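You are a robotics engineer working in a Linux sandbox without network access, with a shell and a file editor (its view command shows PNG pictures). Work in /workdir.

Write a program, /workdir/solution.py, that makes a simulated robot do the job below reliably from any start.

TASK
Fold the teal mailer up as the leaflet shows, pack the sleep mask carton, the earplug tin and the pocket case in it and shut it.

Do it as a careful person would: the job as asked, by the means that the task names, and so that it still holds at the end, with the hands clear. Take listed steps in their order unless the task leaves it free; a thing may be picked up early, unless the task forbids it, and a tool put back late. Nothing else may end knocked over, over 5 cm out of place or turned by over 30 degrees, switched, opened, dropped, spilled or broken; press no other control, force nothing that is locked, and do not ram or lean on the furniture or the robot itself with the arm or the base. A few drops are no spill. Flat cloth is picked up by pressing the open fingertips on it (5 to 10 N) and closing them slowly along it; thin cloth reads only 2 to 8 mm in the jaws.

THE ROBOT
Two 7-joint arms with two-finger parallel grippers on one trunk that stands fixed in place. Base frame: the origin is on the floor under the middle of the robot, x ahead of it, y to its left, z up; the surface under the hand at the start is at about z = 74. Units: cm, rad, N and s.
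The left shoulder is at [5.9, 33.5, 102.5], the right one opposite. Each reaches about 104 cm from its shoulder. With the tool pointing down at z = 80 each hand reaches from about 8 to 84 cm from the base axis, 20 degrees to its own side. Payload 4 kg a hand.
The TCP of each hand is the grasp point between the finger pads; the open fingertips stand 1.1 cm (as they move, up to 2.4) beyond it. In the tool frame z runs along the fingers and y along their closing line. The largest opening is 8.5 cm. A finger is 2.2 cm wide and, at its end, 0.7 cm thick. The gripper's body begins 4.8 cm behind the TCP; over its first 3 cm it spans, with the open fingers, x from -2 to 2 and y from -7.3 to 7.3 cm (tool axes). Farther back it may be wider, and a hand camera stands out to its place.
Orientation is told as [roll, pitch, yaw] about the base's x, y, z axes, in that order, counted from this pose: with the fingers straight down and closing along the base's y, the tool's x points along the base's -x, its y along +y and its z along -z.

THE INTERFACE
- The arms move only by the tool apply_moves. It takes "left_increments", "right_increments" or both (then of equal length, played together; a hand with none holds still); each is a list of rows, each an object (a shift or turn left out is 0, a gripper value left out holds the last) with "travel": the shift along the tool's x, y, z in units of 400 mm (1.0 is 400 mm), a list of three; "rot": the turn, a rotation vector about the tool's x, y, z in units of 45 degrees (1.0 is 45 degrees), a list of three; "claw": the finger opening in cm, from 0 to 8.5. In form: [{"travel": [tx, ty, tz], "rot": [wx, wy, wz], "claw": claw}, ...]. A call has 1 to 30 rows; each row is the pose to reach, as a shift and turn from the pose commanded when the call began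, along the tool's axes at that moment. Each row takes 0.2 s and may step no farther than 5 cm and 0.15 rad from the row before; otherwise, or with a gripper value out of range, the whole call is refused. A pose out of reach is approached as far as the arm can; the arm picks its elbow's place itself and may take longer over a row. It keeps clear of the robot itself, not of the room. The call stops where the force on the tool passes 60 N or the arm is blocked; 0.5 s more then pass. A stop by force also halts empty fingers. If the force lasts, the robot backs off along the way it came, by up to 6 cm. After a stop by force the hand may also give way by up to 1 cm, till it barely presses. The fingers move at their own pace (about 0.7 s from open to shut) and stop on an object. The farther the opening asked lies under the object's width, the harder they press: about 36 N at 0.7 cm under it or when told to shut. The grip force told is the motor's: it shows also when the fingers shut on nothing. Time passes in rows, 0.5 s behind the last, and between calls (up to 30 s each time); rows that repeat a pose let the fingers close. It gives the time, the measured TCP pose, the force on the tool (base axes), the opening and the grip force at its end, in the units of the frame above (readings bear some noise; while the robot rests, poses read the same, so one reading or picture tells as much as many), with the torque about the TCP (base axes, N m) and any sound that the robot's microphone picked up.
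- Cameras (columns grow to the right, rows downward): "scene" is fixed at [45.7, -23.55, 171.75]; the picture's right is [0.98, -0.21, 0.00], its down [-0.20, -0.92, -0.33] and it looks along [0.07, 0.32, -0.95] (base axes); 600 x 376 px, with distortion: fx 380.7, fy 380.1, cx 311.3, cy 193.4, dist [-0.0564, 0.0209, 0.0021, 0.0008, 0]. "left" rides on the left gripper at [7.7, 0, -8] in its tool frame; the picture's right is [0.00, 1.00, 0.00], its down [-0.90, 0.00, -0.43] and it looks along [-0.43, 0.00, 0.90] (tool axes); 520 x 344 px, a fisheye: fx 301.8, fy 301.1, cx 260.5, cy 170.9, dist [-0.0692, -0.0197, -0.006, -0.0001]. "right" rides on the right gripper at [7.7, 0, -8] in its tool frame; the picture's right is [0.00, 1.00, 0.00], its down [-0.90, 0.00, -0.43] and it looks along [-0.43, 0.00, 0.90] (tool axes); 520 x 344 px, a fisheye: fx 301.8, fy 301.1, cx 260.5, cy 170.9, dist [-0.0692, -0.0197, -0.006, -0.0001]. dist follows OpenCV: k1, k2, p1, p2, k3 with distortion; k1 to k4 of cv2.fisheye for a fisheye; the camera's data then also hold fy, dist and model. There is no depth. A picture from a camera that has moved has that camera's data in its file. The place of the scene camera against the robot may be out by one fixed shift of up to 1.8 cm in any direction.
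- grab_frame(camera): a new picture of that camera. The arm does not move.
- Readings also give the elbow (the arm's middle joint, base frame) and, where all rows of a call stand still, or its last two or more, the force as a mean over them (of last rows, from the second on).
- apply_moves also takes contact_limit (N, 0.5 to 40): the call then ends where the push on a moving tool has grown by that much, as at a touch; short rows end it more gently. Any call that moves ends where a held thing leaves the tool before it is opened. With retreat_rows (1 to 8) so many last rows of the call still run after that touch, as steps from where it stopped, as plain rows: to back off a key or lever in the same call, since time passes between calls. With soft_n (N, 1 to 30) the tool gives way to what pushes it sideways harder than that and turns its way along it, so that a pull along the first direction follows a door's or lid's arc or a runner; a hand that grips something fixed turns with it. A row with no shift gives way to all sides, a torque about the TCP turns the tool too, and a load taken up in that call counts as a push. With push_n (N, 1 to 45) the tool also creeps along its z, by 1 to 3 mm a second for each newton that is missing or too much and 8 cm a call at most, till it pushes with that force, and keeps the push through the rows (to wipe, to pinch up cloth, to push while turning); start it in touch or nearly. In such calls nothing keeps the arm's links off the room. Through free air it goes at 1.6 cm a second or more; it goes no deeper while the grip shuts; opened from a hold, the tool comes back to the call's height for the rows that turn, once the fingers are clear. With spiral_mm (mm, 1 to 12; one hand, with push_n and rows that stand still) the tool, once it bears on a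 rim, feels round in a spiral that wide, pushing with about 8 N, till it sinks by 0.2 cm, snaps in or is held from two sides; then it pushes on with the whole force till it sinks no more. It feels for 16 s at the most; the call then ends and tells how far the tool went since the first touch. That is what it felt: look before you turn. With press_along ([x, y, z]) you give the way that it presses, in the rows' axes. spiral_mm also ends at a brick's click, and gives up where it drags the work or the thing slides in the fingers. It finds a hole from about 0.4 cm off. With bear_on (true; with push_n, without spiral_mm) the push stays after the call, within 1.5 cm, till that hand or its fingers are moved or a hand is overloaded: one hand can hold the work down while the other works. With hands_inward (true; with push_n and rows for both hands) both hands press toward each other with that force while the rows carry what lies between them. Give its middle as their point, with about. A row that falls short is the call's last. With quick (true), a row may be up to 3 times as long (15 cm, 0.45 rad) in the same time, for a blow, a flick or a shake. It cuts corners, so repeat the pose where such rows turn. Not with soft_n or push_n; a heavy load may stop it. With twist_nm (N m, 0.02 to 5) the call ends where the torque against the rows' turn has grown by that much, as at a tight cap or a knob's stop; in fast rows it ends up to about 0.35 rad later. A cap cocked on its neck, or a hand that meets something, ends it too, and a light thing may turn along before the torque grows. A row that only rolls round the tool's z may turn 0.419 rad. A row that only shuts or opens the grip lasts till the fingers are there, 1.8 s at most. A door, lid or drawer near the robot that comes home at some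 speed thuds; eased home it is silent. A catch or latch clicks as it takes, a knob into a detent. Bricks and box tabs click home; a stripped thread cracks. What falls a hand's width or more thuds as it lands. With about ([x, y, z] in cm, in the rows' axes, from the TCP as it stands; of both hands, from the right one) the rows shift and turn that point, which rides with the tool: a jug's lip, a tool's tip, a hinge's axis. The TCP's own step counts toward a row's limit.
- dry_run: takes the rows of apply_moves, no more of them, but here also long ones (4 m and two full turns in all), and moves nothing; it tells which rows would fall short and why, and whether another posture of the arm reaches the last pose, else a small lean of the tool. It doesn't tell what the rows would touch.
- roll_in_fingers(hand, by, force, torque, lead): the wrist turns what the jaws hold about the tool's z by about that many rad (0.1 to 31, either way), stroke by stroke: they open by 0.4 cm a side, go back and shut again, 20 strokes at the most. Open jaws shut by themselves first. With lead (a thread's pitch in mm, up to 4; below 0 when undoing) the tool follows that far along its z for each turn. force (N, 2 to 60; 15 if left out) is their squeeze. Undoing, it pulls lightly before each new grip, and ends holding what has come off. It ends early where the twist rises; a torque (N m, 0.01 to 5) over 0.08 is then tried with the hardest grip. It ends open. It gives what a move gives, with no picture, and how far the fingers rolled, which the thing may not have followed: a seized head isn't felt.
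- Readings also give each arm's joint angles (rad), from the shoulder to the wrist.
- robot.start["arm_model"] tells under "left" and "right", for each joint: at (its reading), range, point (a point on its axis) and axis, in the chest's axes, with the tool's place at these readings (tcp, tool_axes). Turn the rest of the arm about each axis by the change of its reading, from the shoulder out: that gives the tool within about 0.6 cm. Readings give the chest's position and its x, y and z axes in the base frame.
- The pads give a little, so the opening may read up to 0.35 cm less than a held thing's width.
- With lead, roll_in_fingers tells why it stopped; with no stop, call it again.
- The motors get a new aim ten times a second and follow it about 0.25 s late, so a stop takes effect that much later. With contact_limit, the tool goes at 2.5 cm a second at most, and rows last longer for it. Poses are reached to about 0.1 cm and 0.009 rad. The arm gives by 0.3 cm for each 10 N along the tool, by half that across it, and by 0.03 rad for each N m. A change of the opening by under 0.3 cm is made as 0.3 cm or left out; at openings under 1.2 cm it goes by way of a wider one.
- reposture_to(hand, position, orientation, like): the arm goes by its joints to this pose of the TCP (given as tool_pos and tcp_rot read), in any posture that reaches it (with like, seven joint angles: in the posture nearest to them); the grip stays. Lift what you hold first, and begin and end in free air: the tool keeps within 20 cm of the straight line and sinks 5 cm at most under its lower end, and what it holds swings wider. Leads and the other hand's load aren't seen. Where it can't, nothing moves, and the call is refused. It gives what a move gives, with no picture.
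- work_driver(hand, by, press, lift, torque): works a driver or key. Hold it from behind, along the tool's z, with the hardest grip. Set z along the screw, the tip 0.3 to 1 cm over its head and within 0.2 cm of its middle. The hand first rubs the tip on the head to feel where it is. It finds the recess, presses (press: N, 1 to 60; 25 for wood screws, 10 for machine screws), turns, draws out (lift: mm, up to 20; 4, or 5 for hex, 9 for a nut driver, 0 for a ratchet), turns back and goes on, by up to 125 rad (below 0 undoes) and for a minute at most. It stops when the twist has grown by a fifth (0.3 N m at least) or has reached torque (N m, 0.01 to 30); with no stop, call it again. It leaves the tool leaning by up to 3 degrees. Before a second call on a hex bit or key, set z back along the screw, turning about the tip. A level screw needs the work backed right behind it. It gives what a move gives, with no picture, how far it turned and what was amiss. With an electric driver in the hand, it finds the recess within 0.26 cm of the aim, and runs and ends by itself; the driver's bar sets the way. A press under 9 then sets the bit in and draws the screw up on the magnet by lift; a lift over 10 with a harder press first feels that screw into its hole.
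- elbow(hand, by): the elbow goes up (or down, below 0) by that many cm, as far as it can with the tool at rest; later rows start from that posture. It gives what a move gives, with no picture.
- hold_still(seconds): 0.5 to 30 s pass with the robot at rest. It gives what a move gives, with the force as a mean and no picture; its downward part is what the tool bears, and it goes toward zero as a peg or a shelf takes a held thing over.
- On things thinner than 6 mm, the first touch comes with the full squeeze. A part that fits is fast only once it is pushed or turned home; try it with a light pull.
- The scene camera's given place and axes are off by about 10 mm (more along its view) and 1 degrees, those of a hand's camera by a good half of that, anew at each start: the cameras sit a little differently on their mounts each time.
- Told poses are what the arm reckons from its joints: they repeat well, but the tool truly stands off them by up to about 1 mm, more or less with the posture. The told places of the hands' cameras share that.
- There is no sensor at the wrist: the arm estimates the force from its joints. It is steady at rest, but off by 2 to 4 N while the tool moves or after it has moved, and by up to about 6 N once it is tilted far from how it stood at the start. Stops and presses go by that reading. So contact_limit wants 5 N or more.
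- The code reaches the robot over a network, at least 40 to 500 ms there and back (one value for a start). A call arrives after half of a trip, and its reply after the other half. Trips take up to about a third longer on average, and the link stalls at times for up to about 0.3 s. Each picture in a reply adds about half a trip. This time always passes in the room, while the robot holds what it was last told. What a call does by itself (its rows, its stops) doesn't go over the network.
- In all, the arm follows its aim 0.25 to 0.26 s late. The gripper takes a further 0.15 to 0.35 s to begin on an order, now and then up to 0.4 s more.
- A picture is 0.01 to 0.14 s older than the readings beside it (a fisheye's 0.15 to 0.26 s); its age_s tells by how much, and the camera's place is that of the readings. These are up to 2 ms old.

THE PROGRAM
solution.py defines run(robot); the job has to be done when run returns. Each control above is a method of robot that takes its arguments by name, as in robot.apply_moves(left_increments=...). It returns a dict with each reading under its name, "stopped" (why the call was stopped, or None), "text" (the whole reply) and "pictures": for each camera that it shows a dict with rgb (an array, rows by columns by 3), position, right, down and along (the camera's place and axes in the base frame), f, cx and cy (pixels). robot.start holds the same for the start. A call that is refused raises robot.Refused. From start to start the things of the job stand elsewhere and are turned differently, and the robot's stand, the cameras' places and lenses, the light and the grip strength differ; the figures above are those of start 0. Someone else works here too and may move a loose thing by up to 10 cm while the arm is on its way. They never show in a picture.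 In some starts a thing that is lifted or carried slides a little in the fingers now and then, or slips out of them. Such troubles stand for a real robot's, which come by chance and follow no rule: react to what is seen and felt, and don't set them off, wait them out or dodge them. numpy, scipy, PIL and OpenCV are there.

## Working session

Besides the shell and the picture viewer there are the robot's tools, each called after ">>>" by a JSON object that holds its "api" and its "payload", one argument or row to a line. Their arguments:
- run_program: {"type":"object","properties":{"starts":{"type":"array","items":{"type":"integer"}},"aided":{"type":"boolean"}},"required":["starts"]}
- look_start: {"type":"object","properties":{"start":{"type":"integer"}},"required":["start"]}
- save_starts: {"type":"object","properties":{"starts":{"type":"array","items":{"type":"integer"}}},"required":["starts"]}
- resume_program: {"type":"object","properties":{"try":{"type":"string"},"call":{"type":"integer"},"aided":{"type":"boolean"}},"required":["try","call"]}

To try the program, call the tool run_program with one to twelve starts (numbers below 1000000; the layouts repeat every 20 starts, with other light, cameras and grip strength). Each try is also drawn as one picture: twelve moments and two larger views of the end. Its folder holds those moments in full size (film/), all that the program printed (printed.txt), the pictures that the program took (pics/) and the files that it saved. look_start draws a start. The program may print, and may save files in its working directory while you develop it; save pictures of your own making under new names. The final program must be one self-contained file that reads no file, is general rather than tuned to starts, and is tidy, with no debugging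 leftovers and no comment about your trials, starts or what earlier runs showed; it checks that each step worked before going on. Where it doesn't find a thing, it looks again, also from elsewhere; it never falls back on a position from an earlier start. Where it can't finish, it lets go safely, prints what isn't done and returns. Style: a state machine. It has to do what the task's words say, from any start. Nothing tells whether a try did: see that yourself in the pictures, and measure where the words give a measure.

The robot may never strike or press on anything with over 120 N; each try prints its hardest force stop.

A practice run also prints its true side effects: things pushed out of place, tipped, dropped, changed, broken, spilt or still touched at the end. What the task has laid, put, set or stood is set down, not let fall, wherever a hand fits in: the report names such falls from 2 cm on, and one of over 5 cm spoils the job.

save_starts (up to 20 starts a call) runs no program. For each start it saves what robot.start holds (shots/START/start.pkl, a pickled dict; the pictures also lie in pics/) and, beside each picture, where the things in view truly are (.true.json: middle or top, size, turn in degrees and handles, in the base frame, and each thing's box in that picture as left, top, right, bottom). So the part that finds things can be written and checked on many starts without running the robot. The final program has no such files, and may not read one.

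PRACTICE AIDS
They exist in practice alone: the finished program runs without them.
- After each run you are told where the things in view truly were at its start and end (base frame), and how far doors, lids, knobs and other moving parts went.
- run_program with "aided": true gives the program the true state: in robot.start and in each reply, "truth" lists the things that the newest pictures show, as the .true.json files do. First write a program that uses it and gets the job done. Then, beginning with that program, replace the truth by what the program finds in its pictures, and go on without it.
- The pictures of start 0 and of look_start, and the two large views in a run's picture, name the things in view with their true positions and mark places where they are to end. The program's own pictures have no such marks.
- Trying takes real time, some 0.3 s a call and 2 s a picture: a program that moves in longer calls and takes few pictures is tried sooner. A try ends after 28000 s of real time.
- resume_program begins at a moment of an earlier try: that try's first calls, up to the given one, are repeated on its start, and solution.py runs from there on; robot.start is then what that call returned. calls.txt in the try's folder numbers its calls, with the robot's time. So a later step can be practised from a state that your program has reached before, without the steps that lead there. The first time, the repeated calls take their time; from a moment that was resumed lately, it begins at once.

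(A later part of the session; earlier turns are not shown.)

```bash
cd /workdir && dev/lg 1 | cut -c1-200
```

```text
runs/060_start6
resume /workdir/runs/059_start6/ckpt0105.pkl 0.0
105 == fold_left_ears t=224
  111 look [45.  26.4  0.1] err [-0.  -0.1  0.1] sup 0.80 ba 67/68
  118 look [45.1 24.   0.1] err [-0.  -0.4  0.1] sup 0.55 lfe 72/68 ba 66/68 lbe -2/8
  TROUBLE 118 ('back ear', 1) stands at 8 degrees  |r[-5.7 -0.5  3.1] F[ 2. -3. -3.] o0.27
121 end 261.0
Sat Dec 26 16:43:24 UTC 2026
```

```bash
cd /workdir; ls; ls src dev; wc -l src/*; cat src/a_head.py src/b_arms.py
```

```text
dev
pics
runs
shots
solution.py
src
start0
tmp
dev:
ed.py
exp.py
feas.py
geo.py
harness.py
kin.py
lg
lib0.py
lib1.py
mk
mock.py
mont.py
rect.py
survey.py
t1.py
t2.py
t3.py
t4.py
t_side.py
vt.py

src:
a_head.py
b_arms.py
c_vision.py
d_things.py
e_moves.py
f_job.py
z_run.py
   80 src/a_head.py
  154 src/b_arms.py
  268 src/c_vision.py
   16 src/d_things.py
  132 src/e_moves.py
  399 src/f_job.py
    2 src/z_run.py
 1051 total
"""Fold the teal mailer, pack three things in it and shut it.

Lengths are in cm and angles in degrees. A side is +1 (left) or -1 (right) and also names that hand.
The mailer's frame has its origin on the table under the middle of the floor panel, u toward the lid,
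v to the left and z up.
"""
import re
from collections import namedtuple

import cv2
import numpy as np
from scipy.spatial.transform import Rotation

LEFT, RIGHT = 1, -1
HAND = {LEFT: "left", RIGHT: "right"}
TABLE = 74.0
UP = np.array([0.0, 0.0, 1.0])
FINGERS_DOWN = np.diag([-1.0, 1.0, -1.0])
SHUT_TIP = (0.0, 0.0, 2.4)

Pose = namedtuple("Pose", "p R claw")


class Trouble(Exception):
    """A step did not work; the state machine looks again and repeats it."""


# ---------------------------------------------------------------- geometry

def vec(*values):
    return np.array(values, float)


def unit(v):
    return np.asarray(v, float) / np.linalg.norm(v)


def cos_sin(angle):
    return np.cos(np.radians(angle)), np.sin(np.radians(angle))


def wrap(angle, period=360.0):
    return (angle + period / 2) % period - period / 2


def turn(axis, angle):
    """Rotation matrix about an axis, which is a vector or one of 'x', 'y', 'z'."""
    if isinstance(axis, str):
        axis = np.eye(3)["xyz".index(axis)]
    return cv2.Rodrigues(np.radians(angle) * np.asarray(axis, float))[0]


def tool(twist, ahead=0.0, left=0.0):
    """Fingers down, twisted about the vertical, the wrist leaning ahead and to the left."""
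    return cv2.Rodrigues(np.radians(vec(-left, ahead, 0)))[0] @ turn("z", twist) @ FINGERS_DOWN


def tip_length(opening):
    """How far the fingertips stand beyond the TCP at an opening."""
    return np.sqrt(5.75 ** 2 - (opening / 2 - 0.57) ** 2) - 3.32


class Frame:
    """An upright frame on the table."""

    def __init__(self, x=0.0, y=0.0, yaw=0.0):
        self.origin, self.yaw, self.axes = vec(x, y, TABLE), yaw, turn("z", yaw)

    def world(self, points):
        return self.origin + np.asarray(points, float) @ self.axes.T

    def local(self, points):
        return (np.asarray(points, float) - self.origin) @ self.axes

    def pose(self, point, R, claw=None, at=SHUT_TIP):
        """The pose that brings the tool's point `at` to a point of this frame."""
        R = self.axes @ R
        return Pose(self.world(point) - R @ np.asarray(at, float), R, claw)


# ---------------------------------------------------------------- arms

def lean_and_twist(side, R):
    """An orientation as lean (a rotation vector) and twist, counted so that the wrist can follow."""
    back = -R[:, 2]
    axis = np.cross(UP, back)
    size = np.linalg.norm(axis)
    lean = axis / size * np.arctan2(size, back[2]) if size > 1e-9 else np.zeros(3)
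    flat = cv2.Rodrigues(-lean)[0] @ R @ FINGERS_DOWN
    twist = side * np.degrees(np.arctan2(flat[1, 0], flat[0, 0]))
    return np.r_[lean, np.radians(side * ((twist + 62) % 360 - 62))]


def shoulder(side):
    return vec(5.9, 33.5 * side, 102.5)


def arm_span(side, pose):
    """From the shoulder to the wrist; the arm bends and stretches between about 25 and 72 cm."""
    return pose.p - 31 * pose.R[:, 2] - shoulder(side)


def within_reach(side, place, make):
    """make(ahead, left) with the least lean toward the shoulder that leaves the arm some slack."""
    toward = unit((shoulder(side) - place)[:2])
    for lean in range(0, 50, 3):
        pose = make(*(lean * toward))
        if np.linalg.norm(arm_span(side, pose)) < 68:
            break
    return pose


def roomy_lean(make):
    """A sideways lean for the left hand's pose make(lean) at which that arm is not cramped."""
    return max((20, 10, 30, 0, 35, -10, -20), key=lambda lean: min(27.0, np.linalg.norm(arm_span(LEFT, make(lean)))))


class Arms:
    """Moves both hands through lists of poses."""

    HOME = {LEFT: Pose(vec(41, 50, 102), tool(90), None), RIGHT: Pose(vec(43, -38, 102), tool(-90), None)}
    HOME_JOINTS = [-0.55, 0.3, -0.3, 1.7, 0.1, 1.2, 1.9]

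    def __init__(self, robot):
        self.robot, self.reply, self.clicks = robot, robot.start, 0
        self.base = {side: self.measured(side) for side in HAND}
        self.goal = dict(self.base)

    def measured(self, side):
        R = Rotation.from_euler("xyz", self.reply[HAND[side] + "_tcp_rot"]).as_matrix() @ FINGERS_DOWN
        return Pose(np.array(self.reply[HAND[side] + "_tool_pos"], float), R, None)

    def point(self, side, at=SHUT_TIP):
        pose = self.measured(side)
        return pose.p + pose.R @ np.asarray(at, float)

    def opening(self, side):
        return self.reply[HAND[side] + "_opening"]

    def force(self, side):
        return np.array(self.reply[HAND[side] + "_force"], float)

    def note(self, reply):
        self.reply = reply
        self.clicks += sum(line.count("click") for line in reply["text"].splitlines() if "heard" in line)
        return reply

    def path(self, side, keys, step, pace):
        p, R = self.base[side][:2]
        rows = []
        for key in keys:
            a, b = lean_and_twist(side, R), lean_and_twist(side, key.R)
            count = max(1, int(np.ceil(max(np.linalg.norm(key.p - p) / step, np.linalg.norm(b - a) / pace) - 1e-6)))
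            for part in np.arange(1, count + 1) / count:
                mid = a + (b - a) * part
                Q = cv2.Rodrigues(mid[:3])[0] @ turn("z", np.degrees(mid[3])) @ FINGERS_DOWN
                rows.append(Pose(p + (key.p - p) * part, Q, key.claw))
            p, R = key[:2]
        return rows

    def increments(self, side, rows):
        p, R = self.base[side][:2]
        return [dict(travel=(R.T @ (row.p - p) / 40).tolist(),
                     rot=(Rotation.from_matrix(R.T @ row.R).as_rotvec() / (np.pi / 4)).tolist(),
                     **({} if row.claw is None else {"claw": float(np.clip(row.claw, 0, 8.5))})) for row in rows]

    def play(self, keys, step=4.0, pace=0.12, carrying=False, **options):
        """Take each hand in `keys` through its poses. Returns why it stopped early, or None.

        A grip that is loosened on purpose also ends a call; unless something is carried, the rest is played then.
        """
        paths = {side: self.path(side, poses, step, pace) for side, poses in keys.items()}
        self.goal.update({side: Pose(*path[-1][:2], None) for side, path in paths.items()})
        done, length = 0, max(map(len, paths.values()))
        while done < length:
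            for side in HAND:
                if side not in paths and self.base[side].p is not self.goal[side].p:
                    paths[side] = [self.goal[side]]
            count = min(30, length - done)
            rows = {side: [path[min(i, len(path) - 1)] for i in range(done, done + count)]
                    for side, path in paths.items()}
            self.note(self.robot.apply_moves(
                **{HAND[side] + "_increments": self.increments(side, rows[side]) for side in rows}, **options))
            why = self.reply["stopped"]
            if not why and "approached as far as" in self.reply["text"]:
                why = "out of reach"
            if not why:
                self.base.update({side: rows[side][-1] for side in rows})
                done += count
                continue
            self.base = {side: self.measured(side) for side in HAND}
            if "left the tool" in why and not carrying:
                row = re.search(r"in row (\d+)", self.reply["text"])
                done += int(row.group(1)) - 1 if row else 0
                for side in paths:
                    rest = paths[side][min(done, len(paths[side]) - 1):]
                    paths[side] = self.path(side, rest, step, pace)
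                done, length = 0, max(map(len, paths.values()))
                continue
            self.goal.update({side: self.base[side] for side in keys})
            if carrying or "contact_limit" in options:
                return why
            raise Trouble(why)
        return None

    def move(self, side, *keys, **options):
        return self.play({side: keys}, **options)

    def shift(self, side, by, claw=None):
        """The hand's present goal, shifted."""
        return Pose(self.goal[side].p + by, self.goal[side].R, claw)

    def grip(self, side, claw):
        self.move(side, self.shift(side, 0, claw))
        return self.opening(side)

    def way_home(self, side):
        """Straight up to a safe height, then over to the hand's resting place."""
        above = self.shift(side, UP * max(0.0, TABLE + 27 - self.goal[side].p[2]))
        span = arm_span(side, above)
        return [above._replace(p=above.p - unit(span) * max(0.0, np.linalg.norm(span) - 69)), self.HOME[side]]

    def rest(self, *sides):
        self.play({side: self.way_home(side) for side in sides})

    def settle_posture(self, side):
        """Bring the arm to its resting place in the posture that all steps start from."""
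        home = self.HOME[side]
        angles = Rotation.from_matrix(home.R @ FINGERS_DOWN).as_euler("xyz")
        self.note(self.robot.reposture_to(hand=HAND[side], position=home.p.tolist(),
                                          orientation=angles.tolist(), like=self.HOME_JOINTS))
        self.base[side] = self.goal[side] = self.measured(side)
```

```bash
cd /workdir; cat src/c_vision.py src/d_things.py
```

```text
# ---------------------------------------------------------------- pictures

class Picture:
    """A hand camera's picture, with the camera's place corrected by its mounting error."""

    def __init__(self, side, data, error):
        self.side, self.rgb = side, np.asarray(data["rgb"], np.float32)
        self.told = np.array(data["position"], float), np.array([data[k] for k in ("right", "down", "along")]).T
        self.focal, self.centre = vec(data["f"], data.get("fy", data["f"])), vec(data["cx"], data["cy"])
        self.dist = np.array(data["dist"], float)[:4]
        self.mount(error)
        red, green, blue = cv2.GaussianBlur(self.rgb, (0, 0), 0.8).transpose(2, 0, 1)
        self.light, self.greener = (red + green + blue) / 3, green - red
        self.white = np.percentile(self.light, 90)
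        hue = (np.minimum(green, 1.25 * blue) - red) / (green + red + 0.06 * self.white)
        self.teal = np.clip((hue - 0.1) / 0.14, 0, 1) * np.clip((1.5 * green - blue) / (0.2 * green + 1), 0, 1)

    def mount(self, error):
        position, axes = self.told
        self.position, self.axes = position + axes @ error[:3], axes @ cv2.Rodrigues(np.radians(error[3:]))[0]

    def project(self, points):
        c = (np.asarray(points, float) - self.position) @ self.axes
        radius = np.hypot(c[..., 0], c[..., 1]) + 1e-9
        angle = np.minimum(np.arctan2(radius, c[..., 2]), 1.3)
        bent = angle * np.polyval(np.r_[self.dist[::-1], 1], angle ** 2)
        return c[..., :2] * (bent / radius)[..., None] * self.focal + self.centre

    def sees(self, pixels, margin=3):
        height, width = self.light.shape
        inside = np.all((pixels > margin) & (pixels < vec(width - 1, height - 1) - margin), axis=-1)
        return inside & (np.linalg.norm((pixels - self.centre) / self.focal, axis=-1) < 0.88)

    @staticmethod
    def sample(image, pixels):
        pixels = np.ascontiguousarray(pixels, np.float32)
        return cv2.remap(image, pixels[..., 0], pixels[..., 1], cv2.INTER_LINEAR, borderMode=cv2.BORDER_REPLICATE)

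    def from_above(self, image, grid):
        """An image laid on a grid of points in the room, and where the picture covers that grid."""
        pixels = self.project(grid)
        return self.sample(image, pixels), self.sees(pixels)


def level_grid(xs, ys, z):
    x, y = np.meshgrid(xs, ys, indexing="ij")
    return np.stack([x, y, np.full(x.shape, z)], axis=-1)


# ---------------------------------------------------------------- the mailer's shape

CARD = 0.27
HALF_U, HALF_V = 5.65, 8.83          # the floor panel, from its middle to its creases
WALL, EAR_V, LID, LID_V = 6.3, 8.5, 10.95, 7.7
RIM = WALL + CARD / 2                # height of the lid's crease

Panel = namedtuple("Panel", "parent hinge outward outline")


def cut_pattern():
    """The flat blank: each panel with its parent, a point of its crease, its direction and its convex outline."""
    def across(*half):
        return list(half) + [(u, -v) for u, v in reversed(half)]

    panels = {
        "floor": Panel(None, (0, 0), (1, 0), across((-HALF_U, HALF_V), (HALF_U, HALF_V))),
        "front": Panel("floor", (-HALF_U, 0), (-1, 0), across((-HALF_U, EAR_V), (-11.9, EAR_V))),
        "back": Panel("floor", (HALF_U, 0), (1, 0), across((HALF_U, EAR_V), (11.95, EAR_V))),
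        "lid": Panel("back", (11.95, 0), (1, 0), across((11.95, LID_V), (22.9, LID_V))),
        "tuck": Panel("lid", (22.9, 0), (1, 0), across((22.9, 7.2), (26.5, 7.2), (27.9, 6.6), (28.5, 5.2))),
    }
    for side in HAND:
        def add(name, parent, hinge, outline):
            panels[name, side] = Panel(parent, (0, hinge * side), (0, side), [(u, v * side) for u, v in outline])

        for name, end in (("front", -1), ("back", 1)):
            add(name + " ear", name, EAR_V,
                [(u * end, v) for u, v in ((5.9, EAR_V), (5.9, 13.65), (10.1, 13.65), (11.6, 11.0), (11.6, EAR_V))])
        add("outer", "floor", HALF_V, [(-5.65, HALF_V), (-5.65, 15.13), (5.65, 15.13), (5.65, HALF_V)])
        add("strip", ("outer", side), 15.13, [(-5.2, 15.13), (-5.2, 15.83), (5.2, 15.83), (5.2, 15.13)])
        add("inner", ("strip", side), 15.83, [(-5.2, 15.83), (-5.1, 22.0), (5.1, 22.0), (5.2, 15.83)])
        add("wing", "lid", LID_V, [(12.3, LID_V), (13.1, 9.9), (14.8, 11.85), (16.8, 12.95), (20.3, 12.95), (22.1, LID_V)])
    return {name: Panel(p.parent, vec(*p.hinge, 0), vec(*p.outward, 0), np.c_[p.outline, np.zeros(len(p.outline))])
            for name, p in panels.items()}


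PANELS = cut_pattern()
POSE_KEYS = ("x", "y", "yaw")


def outline_samples(name, spacing):
    """Points along a panel's outline, the outward direction at each, and whether the card is cut there."""
    corners = PANELS[name].outline
    creases = [p for key, p in PANELS.items() if p.parent == name or (key == name and p.parent)]
    points, normals = [], []
    for a, b in zip(corners, np.roll(corners, -1, axis=0)):
        count = max(1, int(round(np.linalg.norm(b - a) / spacing)))
        normal = unit(np.cross(b - a, UP))
        points += [a + (b - a) * (i + 0.5) / count for i in range(count)]
        normals += [normal * np.sign(normal @ (a - corners.mean(axis=0)))] * count
    points = np.array(points)
    cut = np.all([abs((points - p.hinge) @ p.outward) > 0.01 for p in creases], axis=0)
    return points, np.array(normals), cut


SAMPLES = {name: outline_samples(name, 0.7) for name in PANELS}
CONTOURS = {name: np.array([a + (b - a) * t for a, b in zip(p.outline, np.roll(p.outline, -1, axis=0))
                            for t in np.arange(0, 1, 1 / np.ceil(np.linalg.norm(b - a) / 5))])
            for name, p in PANELS.items()}


def place_panels(state):
    """For a state (x, y, yaw and the angle of each crease), each panel's rotation and shift from the flat blank."""
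    placed = {"floor": (turn("z", state["yaw"]), vec(state["x"], state["y"], TABLE + CARD / 2))}
    for name, panel in PANELS.items():
        if panel.parent:
            R, t = placed[panel.parent]
            if state[name]:
                fold = turn((panel.outward[1], -panel.outward[0], 0), state[name])
                R, t = R @ fold, t + R @ (panel.hinge - fold @ panel.hinge)
            placed[name] = R, t
    return placed


def silhouette(picture, placed, scale=0.5):
    mask = np.zeros([int(n * scale) for n in picture.light.shape], np.uint8)
    contours = [CONTOURS[name] @ R.T + t for name, (R, t) in placed.items()]
    pixels = np.round(((picture.project(np.vstack(contours)) + 0.5) * scale - 0.5) * 8).astype(np.int32)
    for polygon in np.split(pixels, np.cumsum([len(c) for c in contours])[:-1]):
        cv2.fillPoly(mask, [polygon], 1, shift=3)
    return mask


def hidden(points, eye, placed):
    """Which points some panel hides from the eye."""
    covered = np.zeros(len(points), bool)
    for name, (R, t) in placed.items():
        p, e = (points - t) @ R, (eye - t) @ R
        crosses = (p[:, 2] * e[2] < 0) & (abs(p[:, 2]) > 0.05)
        hits = p[crosses] + (e - p[crosses]) * (p[crosses, 2] / (p[crosses, 2] - e[2]))[:, None]
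        corners = PANELS[name].outline
        edges, to_hits = np.roll(corners, -1, axis=0) - corners, hits[:, None] - corners
        turns = edges[:, 0] * to_hits[..., 1] - edges[:, 1] * to_hits[..., 0]
        covered[crosses] |= np.all(turns > 0, axis=1) | np.all(turns < 0, axis=1)
    return covered


# ---------------------------------------------------------------- fitting the shape to pictures

def evidence(picture):
    """Per pixel, at half size: positive on teal, negative on bright ground, nearly neutral on the dark fingers."""
    bright = np.clip((picture.light / picture.white - 0.25) / 0.2, 0.12, 1)
    return cv2.resize(picture.teal - (1 - picture.teal) * bright, None, fx=0.5, fy=0.5, interpolation=cv2.INTER_AREA)


def fit_outline(pictures, state, spans):
    """Search each key of `spans` within that distance of its value, so that the silhouette covers just the teal."""
    maps, start, state = [evidence(p) for p in pictures], state, dict(state)

    def score(trial):
        placed = place_panels(trial)
        cover = sum(cv2.sumElems(m * silhouette(p, placed))[0] for p, m in zip(pictures, maps))
        return cover - 25 * sum(((trial[k] - start[k]) / spans[k]) ** 2 for k in spans)

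    best = score(state)
    for width in (1.0, 0.5, 0.25, 0.1):
        for key, span in spans.items():
            for value in state[key] + span * width * np.delete(np.linspace(-1, 1, 9), 4):
                trial = {**state, key: value}
                if abs(value - start[key]) <= 1.3 * span and (gain := score(trial)) > best:
                    state, best = trial, gain
    return state, best


def match_edges(picture, placed, reach):
    """Where the teal ends near each visible edge: (panel, points on it, pixels, normals, weights) for each panel."""
    mask = silhouette(picture, placed, 1.0)
    steps = np.arange(-reach - 2, reach + 2.5, 0.5)
    matches = []
    for name, (R, t) in placed.items():
        points, normals, cut = SAMPLES[name]
        face = points + UP * CARD / 2 * np.sign(((picture.position - t) @ R)[2])
        world, outward = face @ R.T + t, normals @ R.T
        pixels = picture.project(world)
        along = picture.project(world + 0.1 * np.cross(R[:, 2], outward)) - pixels
        across = along[:, ::-1] * vec(1, -1) / (np.linalg.norm(along, axis=1, keepdims=True) + 1e-9)
        inward = np.sum((picture.project(world - outward) - pixels) * across, axis=1)
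        across *= -np.sign(inward)[:, None]
        cut_face = np.sum((picture.project((2 * points - face) @ R.T + t) - pixels) * across, axis=1)
        free = picture.sample(mask, (pixels + 3 * across)[None])[0] == 0
        use = picture.sees(pixels) & (abs(inward) > 1.5) & (free | (cut & (cut_face > 1.5)))
        use &= ~hidden(world, picture.position, placed)
        if not use.any():
            continue
        lines = pixels[use, None] + across[use, None] * steps[:, None]
        teal, greener = picture.sample(picture.teal, lines), picture.sample(picture.greener, lines)
        drop = (teal[:, :-8] + teal[:, 1:-7] + teal[:, 2:-6] - teal[:, 6:-2] - teal[:, 7:-1] - teal[:, 8:]) / 3
        liked = drop * (1 - 0.4 * (steps[4:-4] / reach) ** 2)
        near = abs(steps[4:-4] - steps[4:-4][liked.argmax(axis=1), None]) <= 2
        weight = np.maximum(greener[:, 3:-5] - greener[:, 5:-3], 0) ** 3 * near + 1e-9 * near
        offset = np.sum(weight * steps[4:-4], axis=1) / weight.sum(axis=1)
        found = np.max(drop * near, axis=1) > 0.4
        matches.append((name, face[use], pixels[use] + across[use] * offset[:, None], across[use], found))
    return matches


def fit_edges(pictures, state, spans, errors=None, reaches=(10, 7, 5, 3, 3)):
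    """Refine the keys of `spans` on the card's edges; with `errors`, also the cameras' mounting errors.

    Returns the state and, for each panel, the share of its expected edge points that were found in place.
    """
    keys = list(spans)
    cameras = list(errors or ())
    values = np.r_[[state[k] for k in keys], [e for side in cameras for e in errors[side]]]
    start, sigma = values.copy(), np.r_[[spans[k] for k in keys], ([0.5] * 3 + [0.6] * 3) * len(cameras)]

    def apply(v):
        for picture in pictures if cameras else ():
            picture.mount(v[len(keys):].reshape(-1, 6)[cameras.index(picture.side)])
        return place_panels({**state, **dict(zip(keys, v))})

    def misses(v):
        placed = apply(v)
        return np.concatenate([np.zeros(0)] + [
            np.sum((picture.project(face @ placed[name][0].T + placed[name][1]) - pixels) * across, axis=1)
            for picture, (name, face, pixels, across, _) in matches])

    for reach in reaches:
        placed = apply(values)
        matches = [(picture, match) for picture in pictures for match in match_edges(picture, placed, reach)]
        found = np.concatenate([np.zeros(0, bool)] + [match[4] for _, match in matches])
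        miss = misses(values)
        jacobian = np.array([(misses(values + 0.02 * d) - miss) / 0.02 for d in np.eye(len(values))]).T
        change = np.zeros(len(values))
        for _ in range(6):
            weight = 0.25 * found / (1 + ((miss + jacobian @ change) / (0.3 * reach)) ** 2) ** 2
            change = -np.linalg.solve((jacobian.T * weight) @ jacobian + np.diag(sigma ** -2.0),
                                      (jacobian.T * weight) @ miss + (values - start) / sigma ** 2)
        values = values + change
    good = found & (abs(misses(values)) < 2)
    names = [match[0] for _, match in matches for _ in match[4]]
    support = {name: good[[n == name for n in names]] for name in PANELS}
    for i, side in enumerate(cameras):
        errors[side] = values[len(keys):].reshape(-1, 6)[i]
    return {**state, **dict(zip(keys, values))}, support


def flat_blank(x=0.0, y=0.0, yaw=0.0):
    return {"x": x, "y": y, "yaw": yaw, **{name: 0.0 for name in PANELS if name != "floor"}}


def find_mailer(pictures, state):
    """Search the whole table for a mailer folded as in `state`. Returns a rough state, or None."""
    grid = level_grid(np.arange(10, 90, 0.5), np.arange(-45, 80, 0.5), TABLE + CARD)
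    teal = np.max([np.multiply(*p.from_above(p.teal, grid)) for p in pictures], axis=0) > 0.5
    count, labels, stats, _ = cv2.connectedComponentsWithStats(teal.astype(np.uint8))
    if count < 2 or stats[1:, cv2.CC_STAT_AREA].max() < 400:
        return None
    middle = grid[labels == 1 + stats[1:, cv2.CC_STAT_AREA].argmax()].mean(axis=0)
    trials = []
    for yaw in range(-180, 180, 30):
        placed = place_panels({**state, "x": 0.0, "y": 0.0, "yaw": yaw})
        offset = np.vstack([SAMPLES[name][0] @ R.T + t for name, (R, t) in placed.items()]).mean(axis=0)
        trial = {**state, "x": middle[0] - offset[0], "y": middle[1] - offset[1], "yaw": yaw}
        trials.append(fit_outline(pictures, trial, {"yaw": 18, "x": 5, "y": 5}))
    return fit_outline(pictures, max(trials, key=lambda trial: trial[1])[0], {"yaw": 8, "x": 3, "y": 3})[0]


# ---------------------------------------------------------------- the table and the three things

def find_table_edge(pictures):
    """The x at which the dark floor gives way to the bright table top, or None."""
    xs = np.arange(6, 50, 0.25)
    grid = level_grid(xs, np.arange(-25, 50, 1.0), TABLE)
    votes = np.zeros(len(xs) - 4)
    for picture in pictures:
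        light, seen = picture.from_above(picture.light, grid)
        plain = seen & (picture.from_above(picture.teal, grid)[0] < 0.3)
        step = (light[4:] > 1.4 * light[:-4]) & (light[4:] > 0.45 * picture.white)
        votes += np.sum(step & plain[4:] & plain[:-4], axis=1)
    votes = np.convolve(votes, [1, 2, 3, 2, 1], "same") / 9
    return xs[votes.argmax() + 2] if votes.max() > 40 else None
```

```bash
cd /workdir; cat src/e_moves.py src/z_run.py
```

```text
# ---------------------------------------------------------------- hand poses in the mailer's frame

WRIST_LIMIT = 64.0                   # the wrist keeps off the room's left wall


def hinged(angle, along, under=0.0):
    """(outward, up) from a crease to a point `along` a panel raised by `angle` and `under` its outer face."""
    c, s = cos_sin(angle)
    return along * c + under * s, along * s - under * c


def sweep(start, end, step=8.0):
    """Evenly spaced values or tuples from start to end."""
    return np.linspace(start, end, 1 + max(1, int(np.ceil(np.max(np.abs(np.subtract(end, start))) / step))))


def open_tips(opening, x=0.0, y=0.0):
    return x, y, tip_length(max(opening, 1.0))


def view(side, target, twist, distance, ahead=0.0, left=0.0):
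    """The hand's camera looks at a point of the room from that distance."""
    def make(more_ahead, more_left):
        R = tool(twist, ahead + more_ahead, left + more_left)
        return Pose(target - R @ (distance * unit((-0.23, 0, 1)) + vec(7.7, 0, -8)), R, 8.5)

    return within_reach(side, target, make)


def on_front_edge(frame, first, second, lean=0.0):
    """The two open fingertips in front of the front wall's crease, each at its (outward, up)."""
    a, b = vec(-HALF_U - first[0], -4.6, first[1]), vec(-HALF_U - second[0], 4.6, second[1])
    y, x = unit(b - a), -vec(cos_sin(lean)[0], 0, cos_sin(lean)[1])
    x = unit(x - y * (x @ y))
    return frame.pose((a + b) / 2, np.c_[x, y, np.cross(x, y)], 8.5, open_tips(8.5, -1.1))


def on_front_wall(frame, side, angle=90.0, along=3.0, claw=None, forward=0.0):
    """The jaws astride the front wall, which stands at that angle."""
    def pose(lean, angle=90.0, along=3.0, forward=0.0):
        (out, up), (twist, v) = hinged(angle, along), (270, 3.3) if side == LEFT else (-90, -2.5)
        return frame.pose((-HALF_U - out - forward, v, CARD / 2 + up), turn("y", angle - 90) @ tool(twist, 0, lean), claw)

    return pose(roomy_lean(pose) if side == LEFT else -38, angle, along, forward)


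def behind_back_wall(frame, angle, v=-5.0):
    """The shut right hand, from the right, on the outer face of the lid and, past upright, of the back wall."""
    out, up = hinged(angle, np.interp(angle, (95, 125), (9.0, 5.8)), np.interp(angle, (95, 157), (1.2, 0.9)))
    R = tool(np.interp(angle, (39, 85), (-68, 0)), np.interp(angle, (42, 85, 125, 157), (0, 20, 20, 5)),
             -np.interp(angle, (60, 95, 135), (80, 68, 35)))
    return frame.pose((HALF_U + out, v, CARD / 2 + up), R, 0)


def behind_flap(frame, side, end, crease, along, angle, lean, swing, gap=0.0):
    """The shut hand, from its side, on the outer face of an ear or wing whose upright crease is at (u, v, z)."""
    c, s = cos_sin(angle)
    out, inward = hinged(angle, along, CARD / 2 + 0.6 * abs(c) + 0.45 * abs(s) + gap)
    R = turn("z", side * np.interp(angle, (70, 150), (0, swing))) @ tool(90 * side, 0, lean * side)
    return frame.pose((end * (crease[0] - inward), side * (crease[1] + out), crease[2]), R, 0)


def under_side_flap(frame, side, angle):
    """The inner finger's back carries the free edge of a side flap, which is raised by that angle."""
    lean, opening = np.interp(angle, (24, 62), (55, 0)), np.interp(angle, (45, 70), (0, 5))
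    out, up = hinged(angle, 13.17, CARD / 2)
    return frame.pose((0, side * (HALF_V + out), CARD / 2 + up), tool(0, 0, lean * side), opening,
                      (0, -side * (opening / 2 + 0.9), tip_length(max(opening, 1.0)) - 2.3))


def rolling(frame, side, v, z):
    """The tip of the inner finger at (v, z), the jaws 5 cm open."""
    return frame.pose((0, side * v, z), tool(0), 5, open_tips(5, 0, -side * 2.85))


def astride_roll(frame, side, opening, z, roll=0.0):
    """The jaws astride a side wall, the outer finger on its outer face."""
    return frame.pose((0, side * (HALF_V + CARD / 2 - max(opening, 0.9) / 2), z), tool(0, 0, side * roll), opening,
                      open_tips(opening))


def on_back_ear(frame, side, lean_back, height):
    """A fingertip on the top edge of a folded back ear, the back wall leaning back by that angle."""
    c, s = cos_sin(lean_back)
    point = (HALF_U + 0.5 - 2.2 * c + 5.95 * s, side * 8.75, CARD / 2 + 0.33 + 2.2 * s + 5.95 * c + height)
    return frame.pose(point, tool(270 * side, -30, 8 * side), 0)


def on_lid_edge(frame, side, back, claw):
    """The jaws astride the upright lid, near its top corner on that side."""
    R = tool(90 * side, 0, 25 * side)
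    return frame.pose(vec(HALF_U, side * 5.3, 16.1) - back * R[:, 2], R, claw)


def lid_and_tuck(lid, tuck):
    """In (u, z): the tuck's crease, and the directions and outer normals of the lid and the tuck."""
    def direction(angle):
        c, s = cos_sin(angle)
        return vec(-s, c), vec(c, s)

    return vec(HALF_U, RIM) + LID * direction(lid)[0], direction(lid), direction(lid + tuck)


def on_tuck(frame, lid, tuck, v=-5.2, claw=None):
    """The level right hand pinches the tuck from the right."""
    crease, _, (along, _) = lid_and_tuck(lid, tuck)
    (u, z), x = crease + 4.3 * along, -vec(along[0], 0, along[1])
    return frame.pose((u, v, z), np.c_[x, np.cross((0, 1, 0), x), (0, 1, 0)], claw)


def spanning(frame, first, second):
    """The right hand's fingertips at two points (u, z), from the first toward the second."""
    opening, way = min(8.5, np.linalg.norm(second - first)), unit(second - first)
    u, z = first + way * opening / 2
    R = turn("y", -np.degrees(np.arctan2(way[1], way[0]))) @ tool(-90, 0, -20)
    return frame.pose((u, 2.5, z), R, opening, open_tips(opening, -1.1))


def cage(frame, lid, tuck, along, tuck_gap=0.0, lid_gap=0.0):
    """One fingertip on the outer face of the tuck, the other on that of the lid."""
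    crease, (lid_way, lid_out), (tuck_way, tuck_out) = lid_and_tuck(lid, tuck)
    return spanning(frame, crease + along * tuck_way + (CARD / 2 + tuck_gap) * tuck_out,
                    crease - 3.3 * lid_way + (CARD / 2 + lid_gap) * lid_out)


def on_lid(frame, lid, height=0.0):
    """The rear fingertip on the lid, the other out in front of the box."""
    crease, (way, out), _ = lid_and_tuck(lid, 0)
    point = crease - 3.3 * way + CARD / 2 * out + (0, height)
    return spanning(frame, point + (-6, 0.3), point)


def run(robot):
    Job(robot).run()
```

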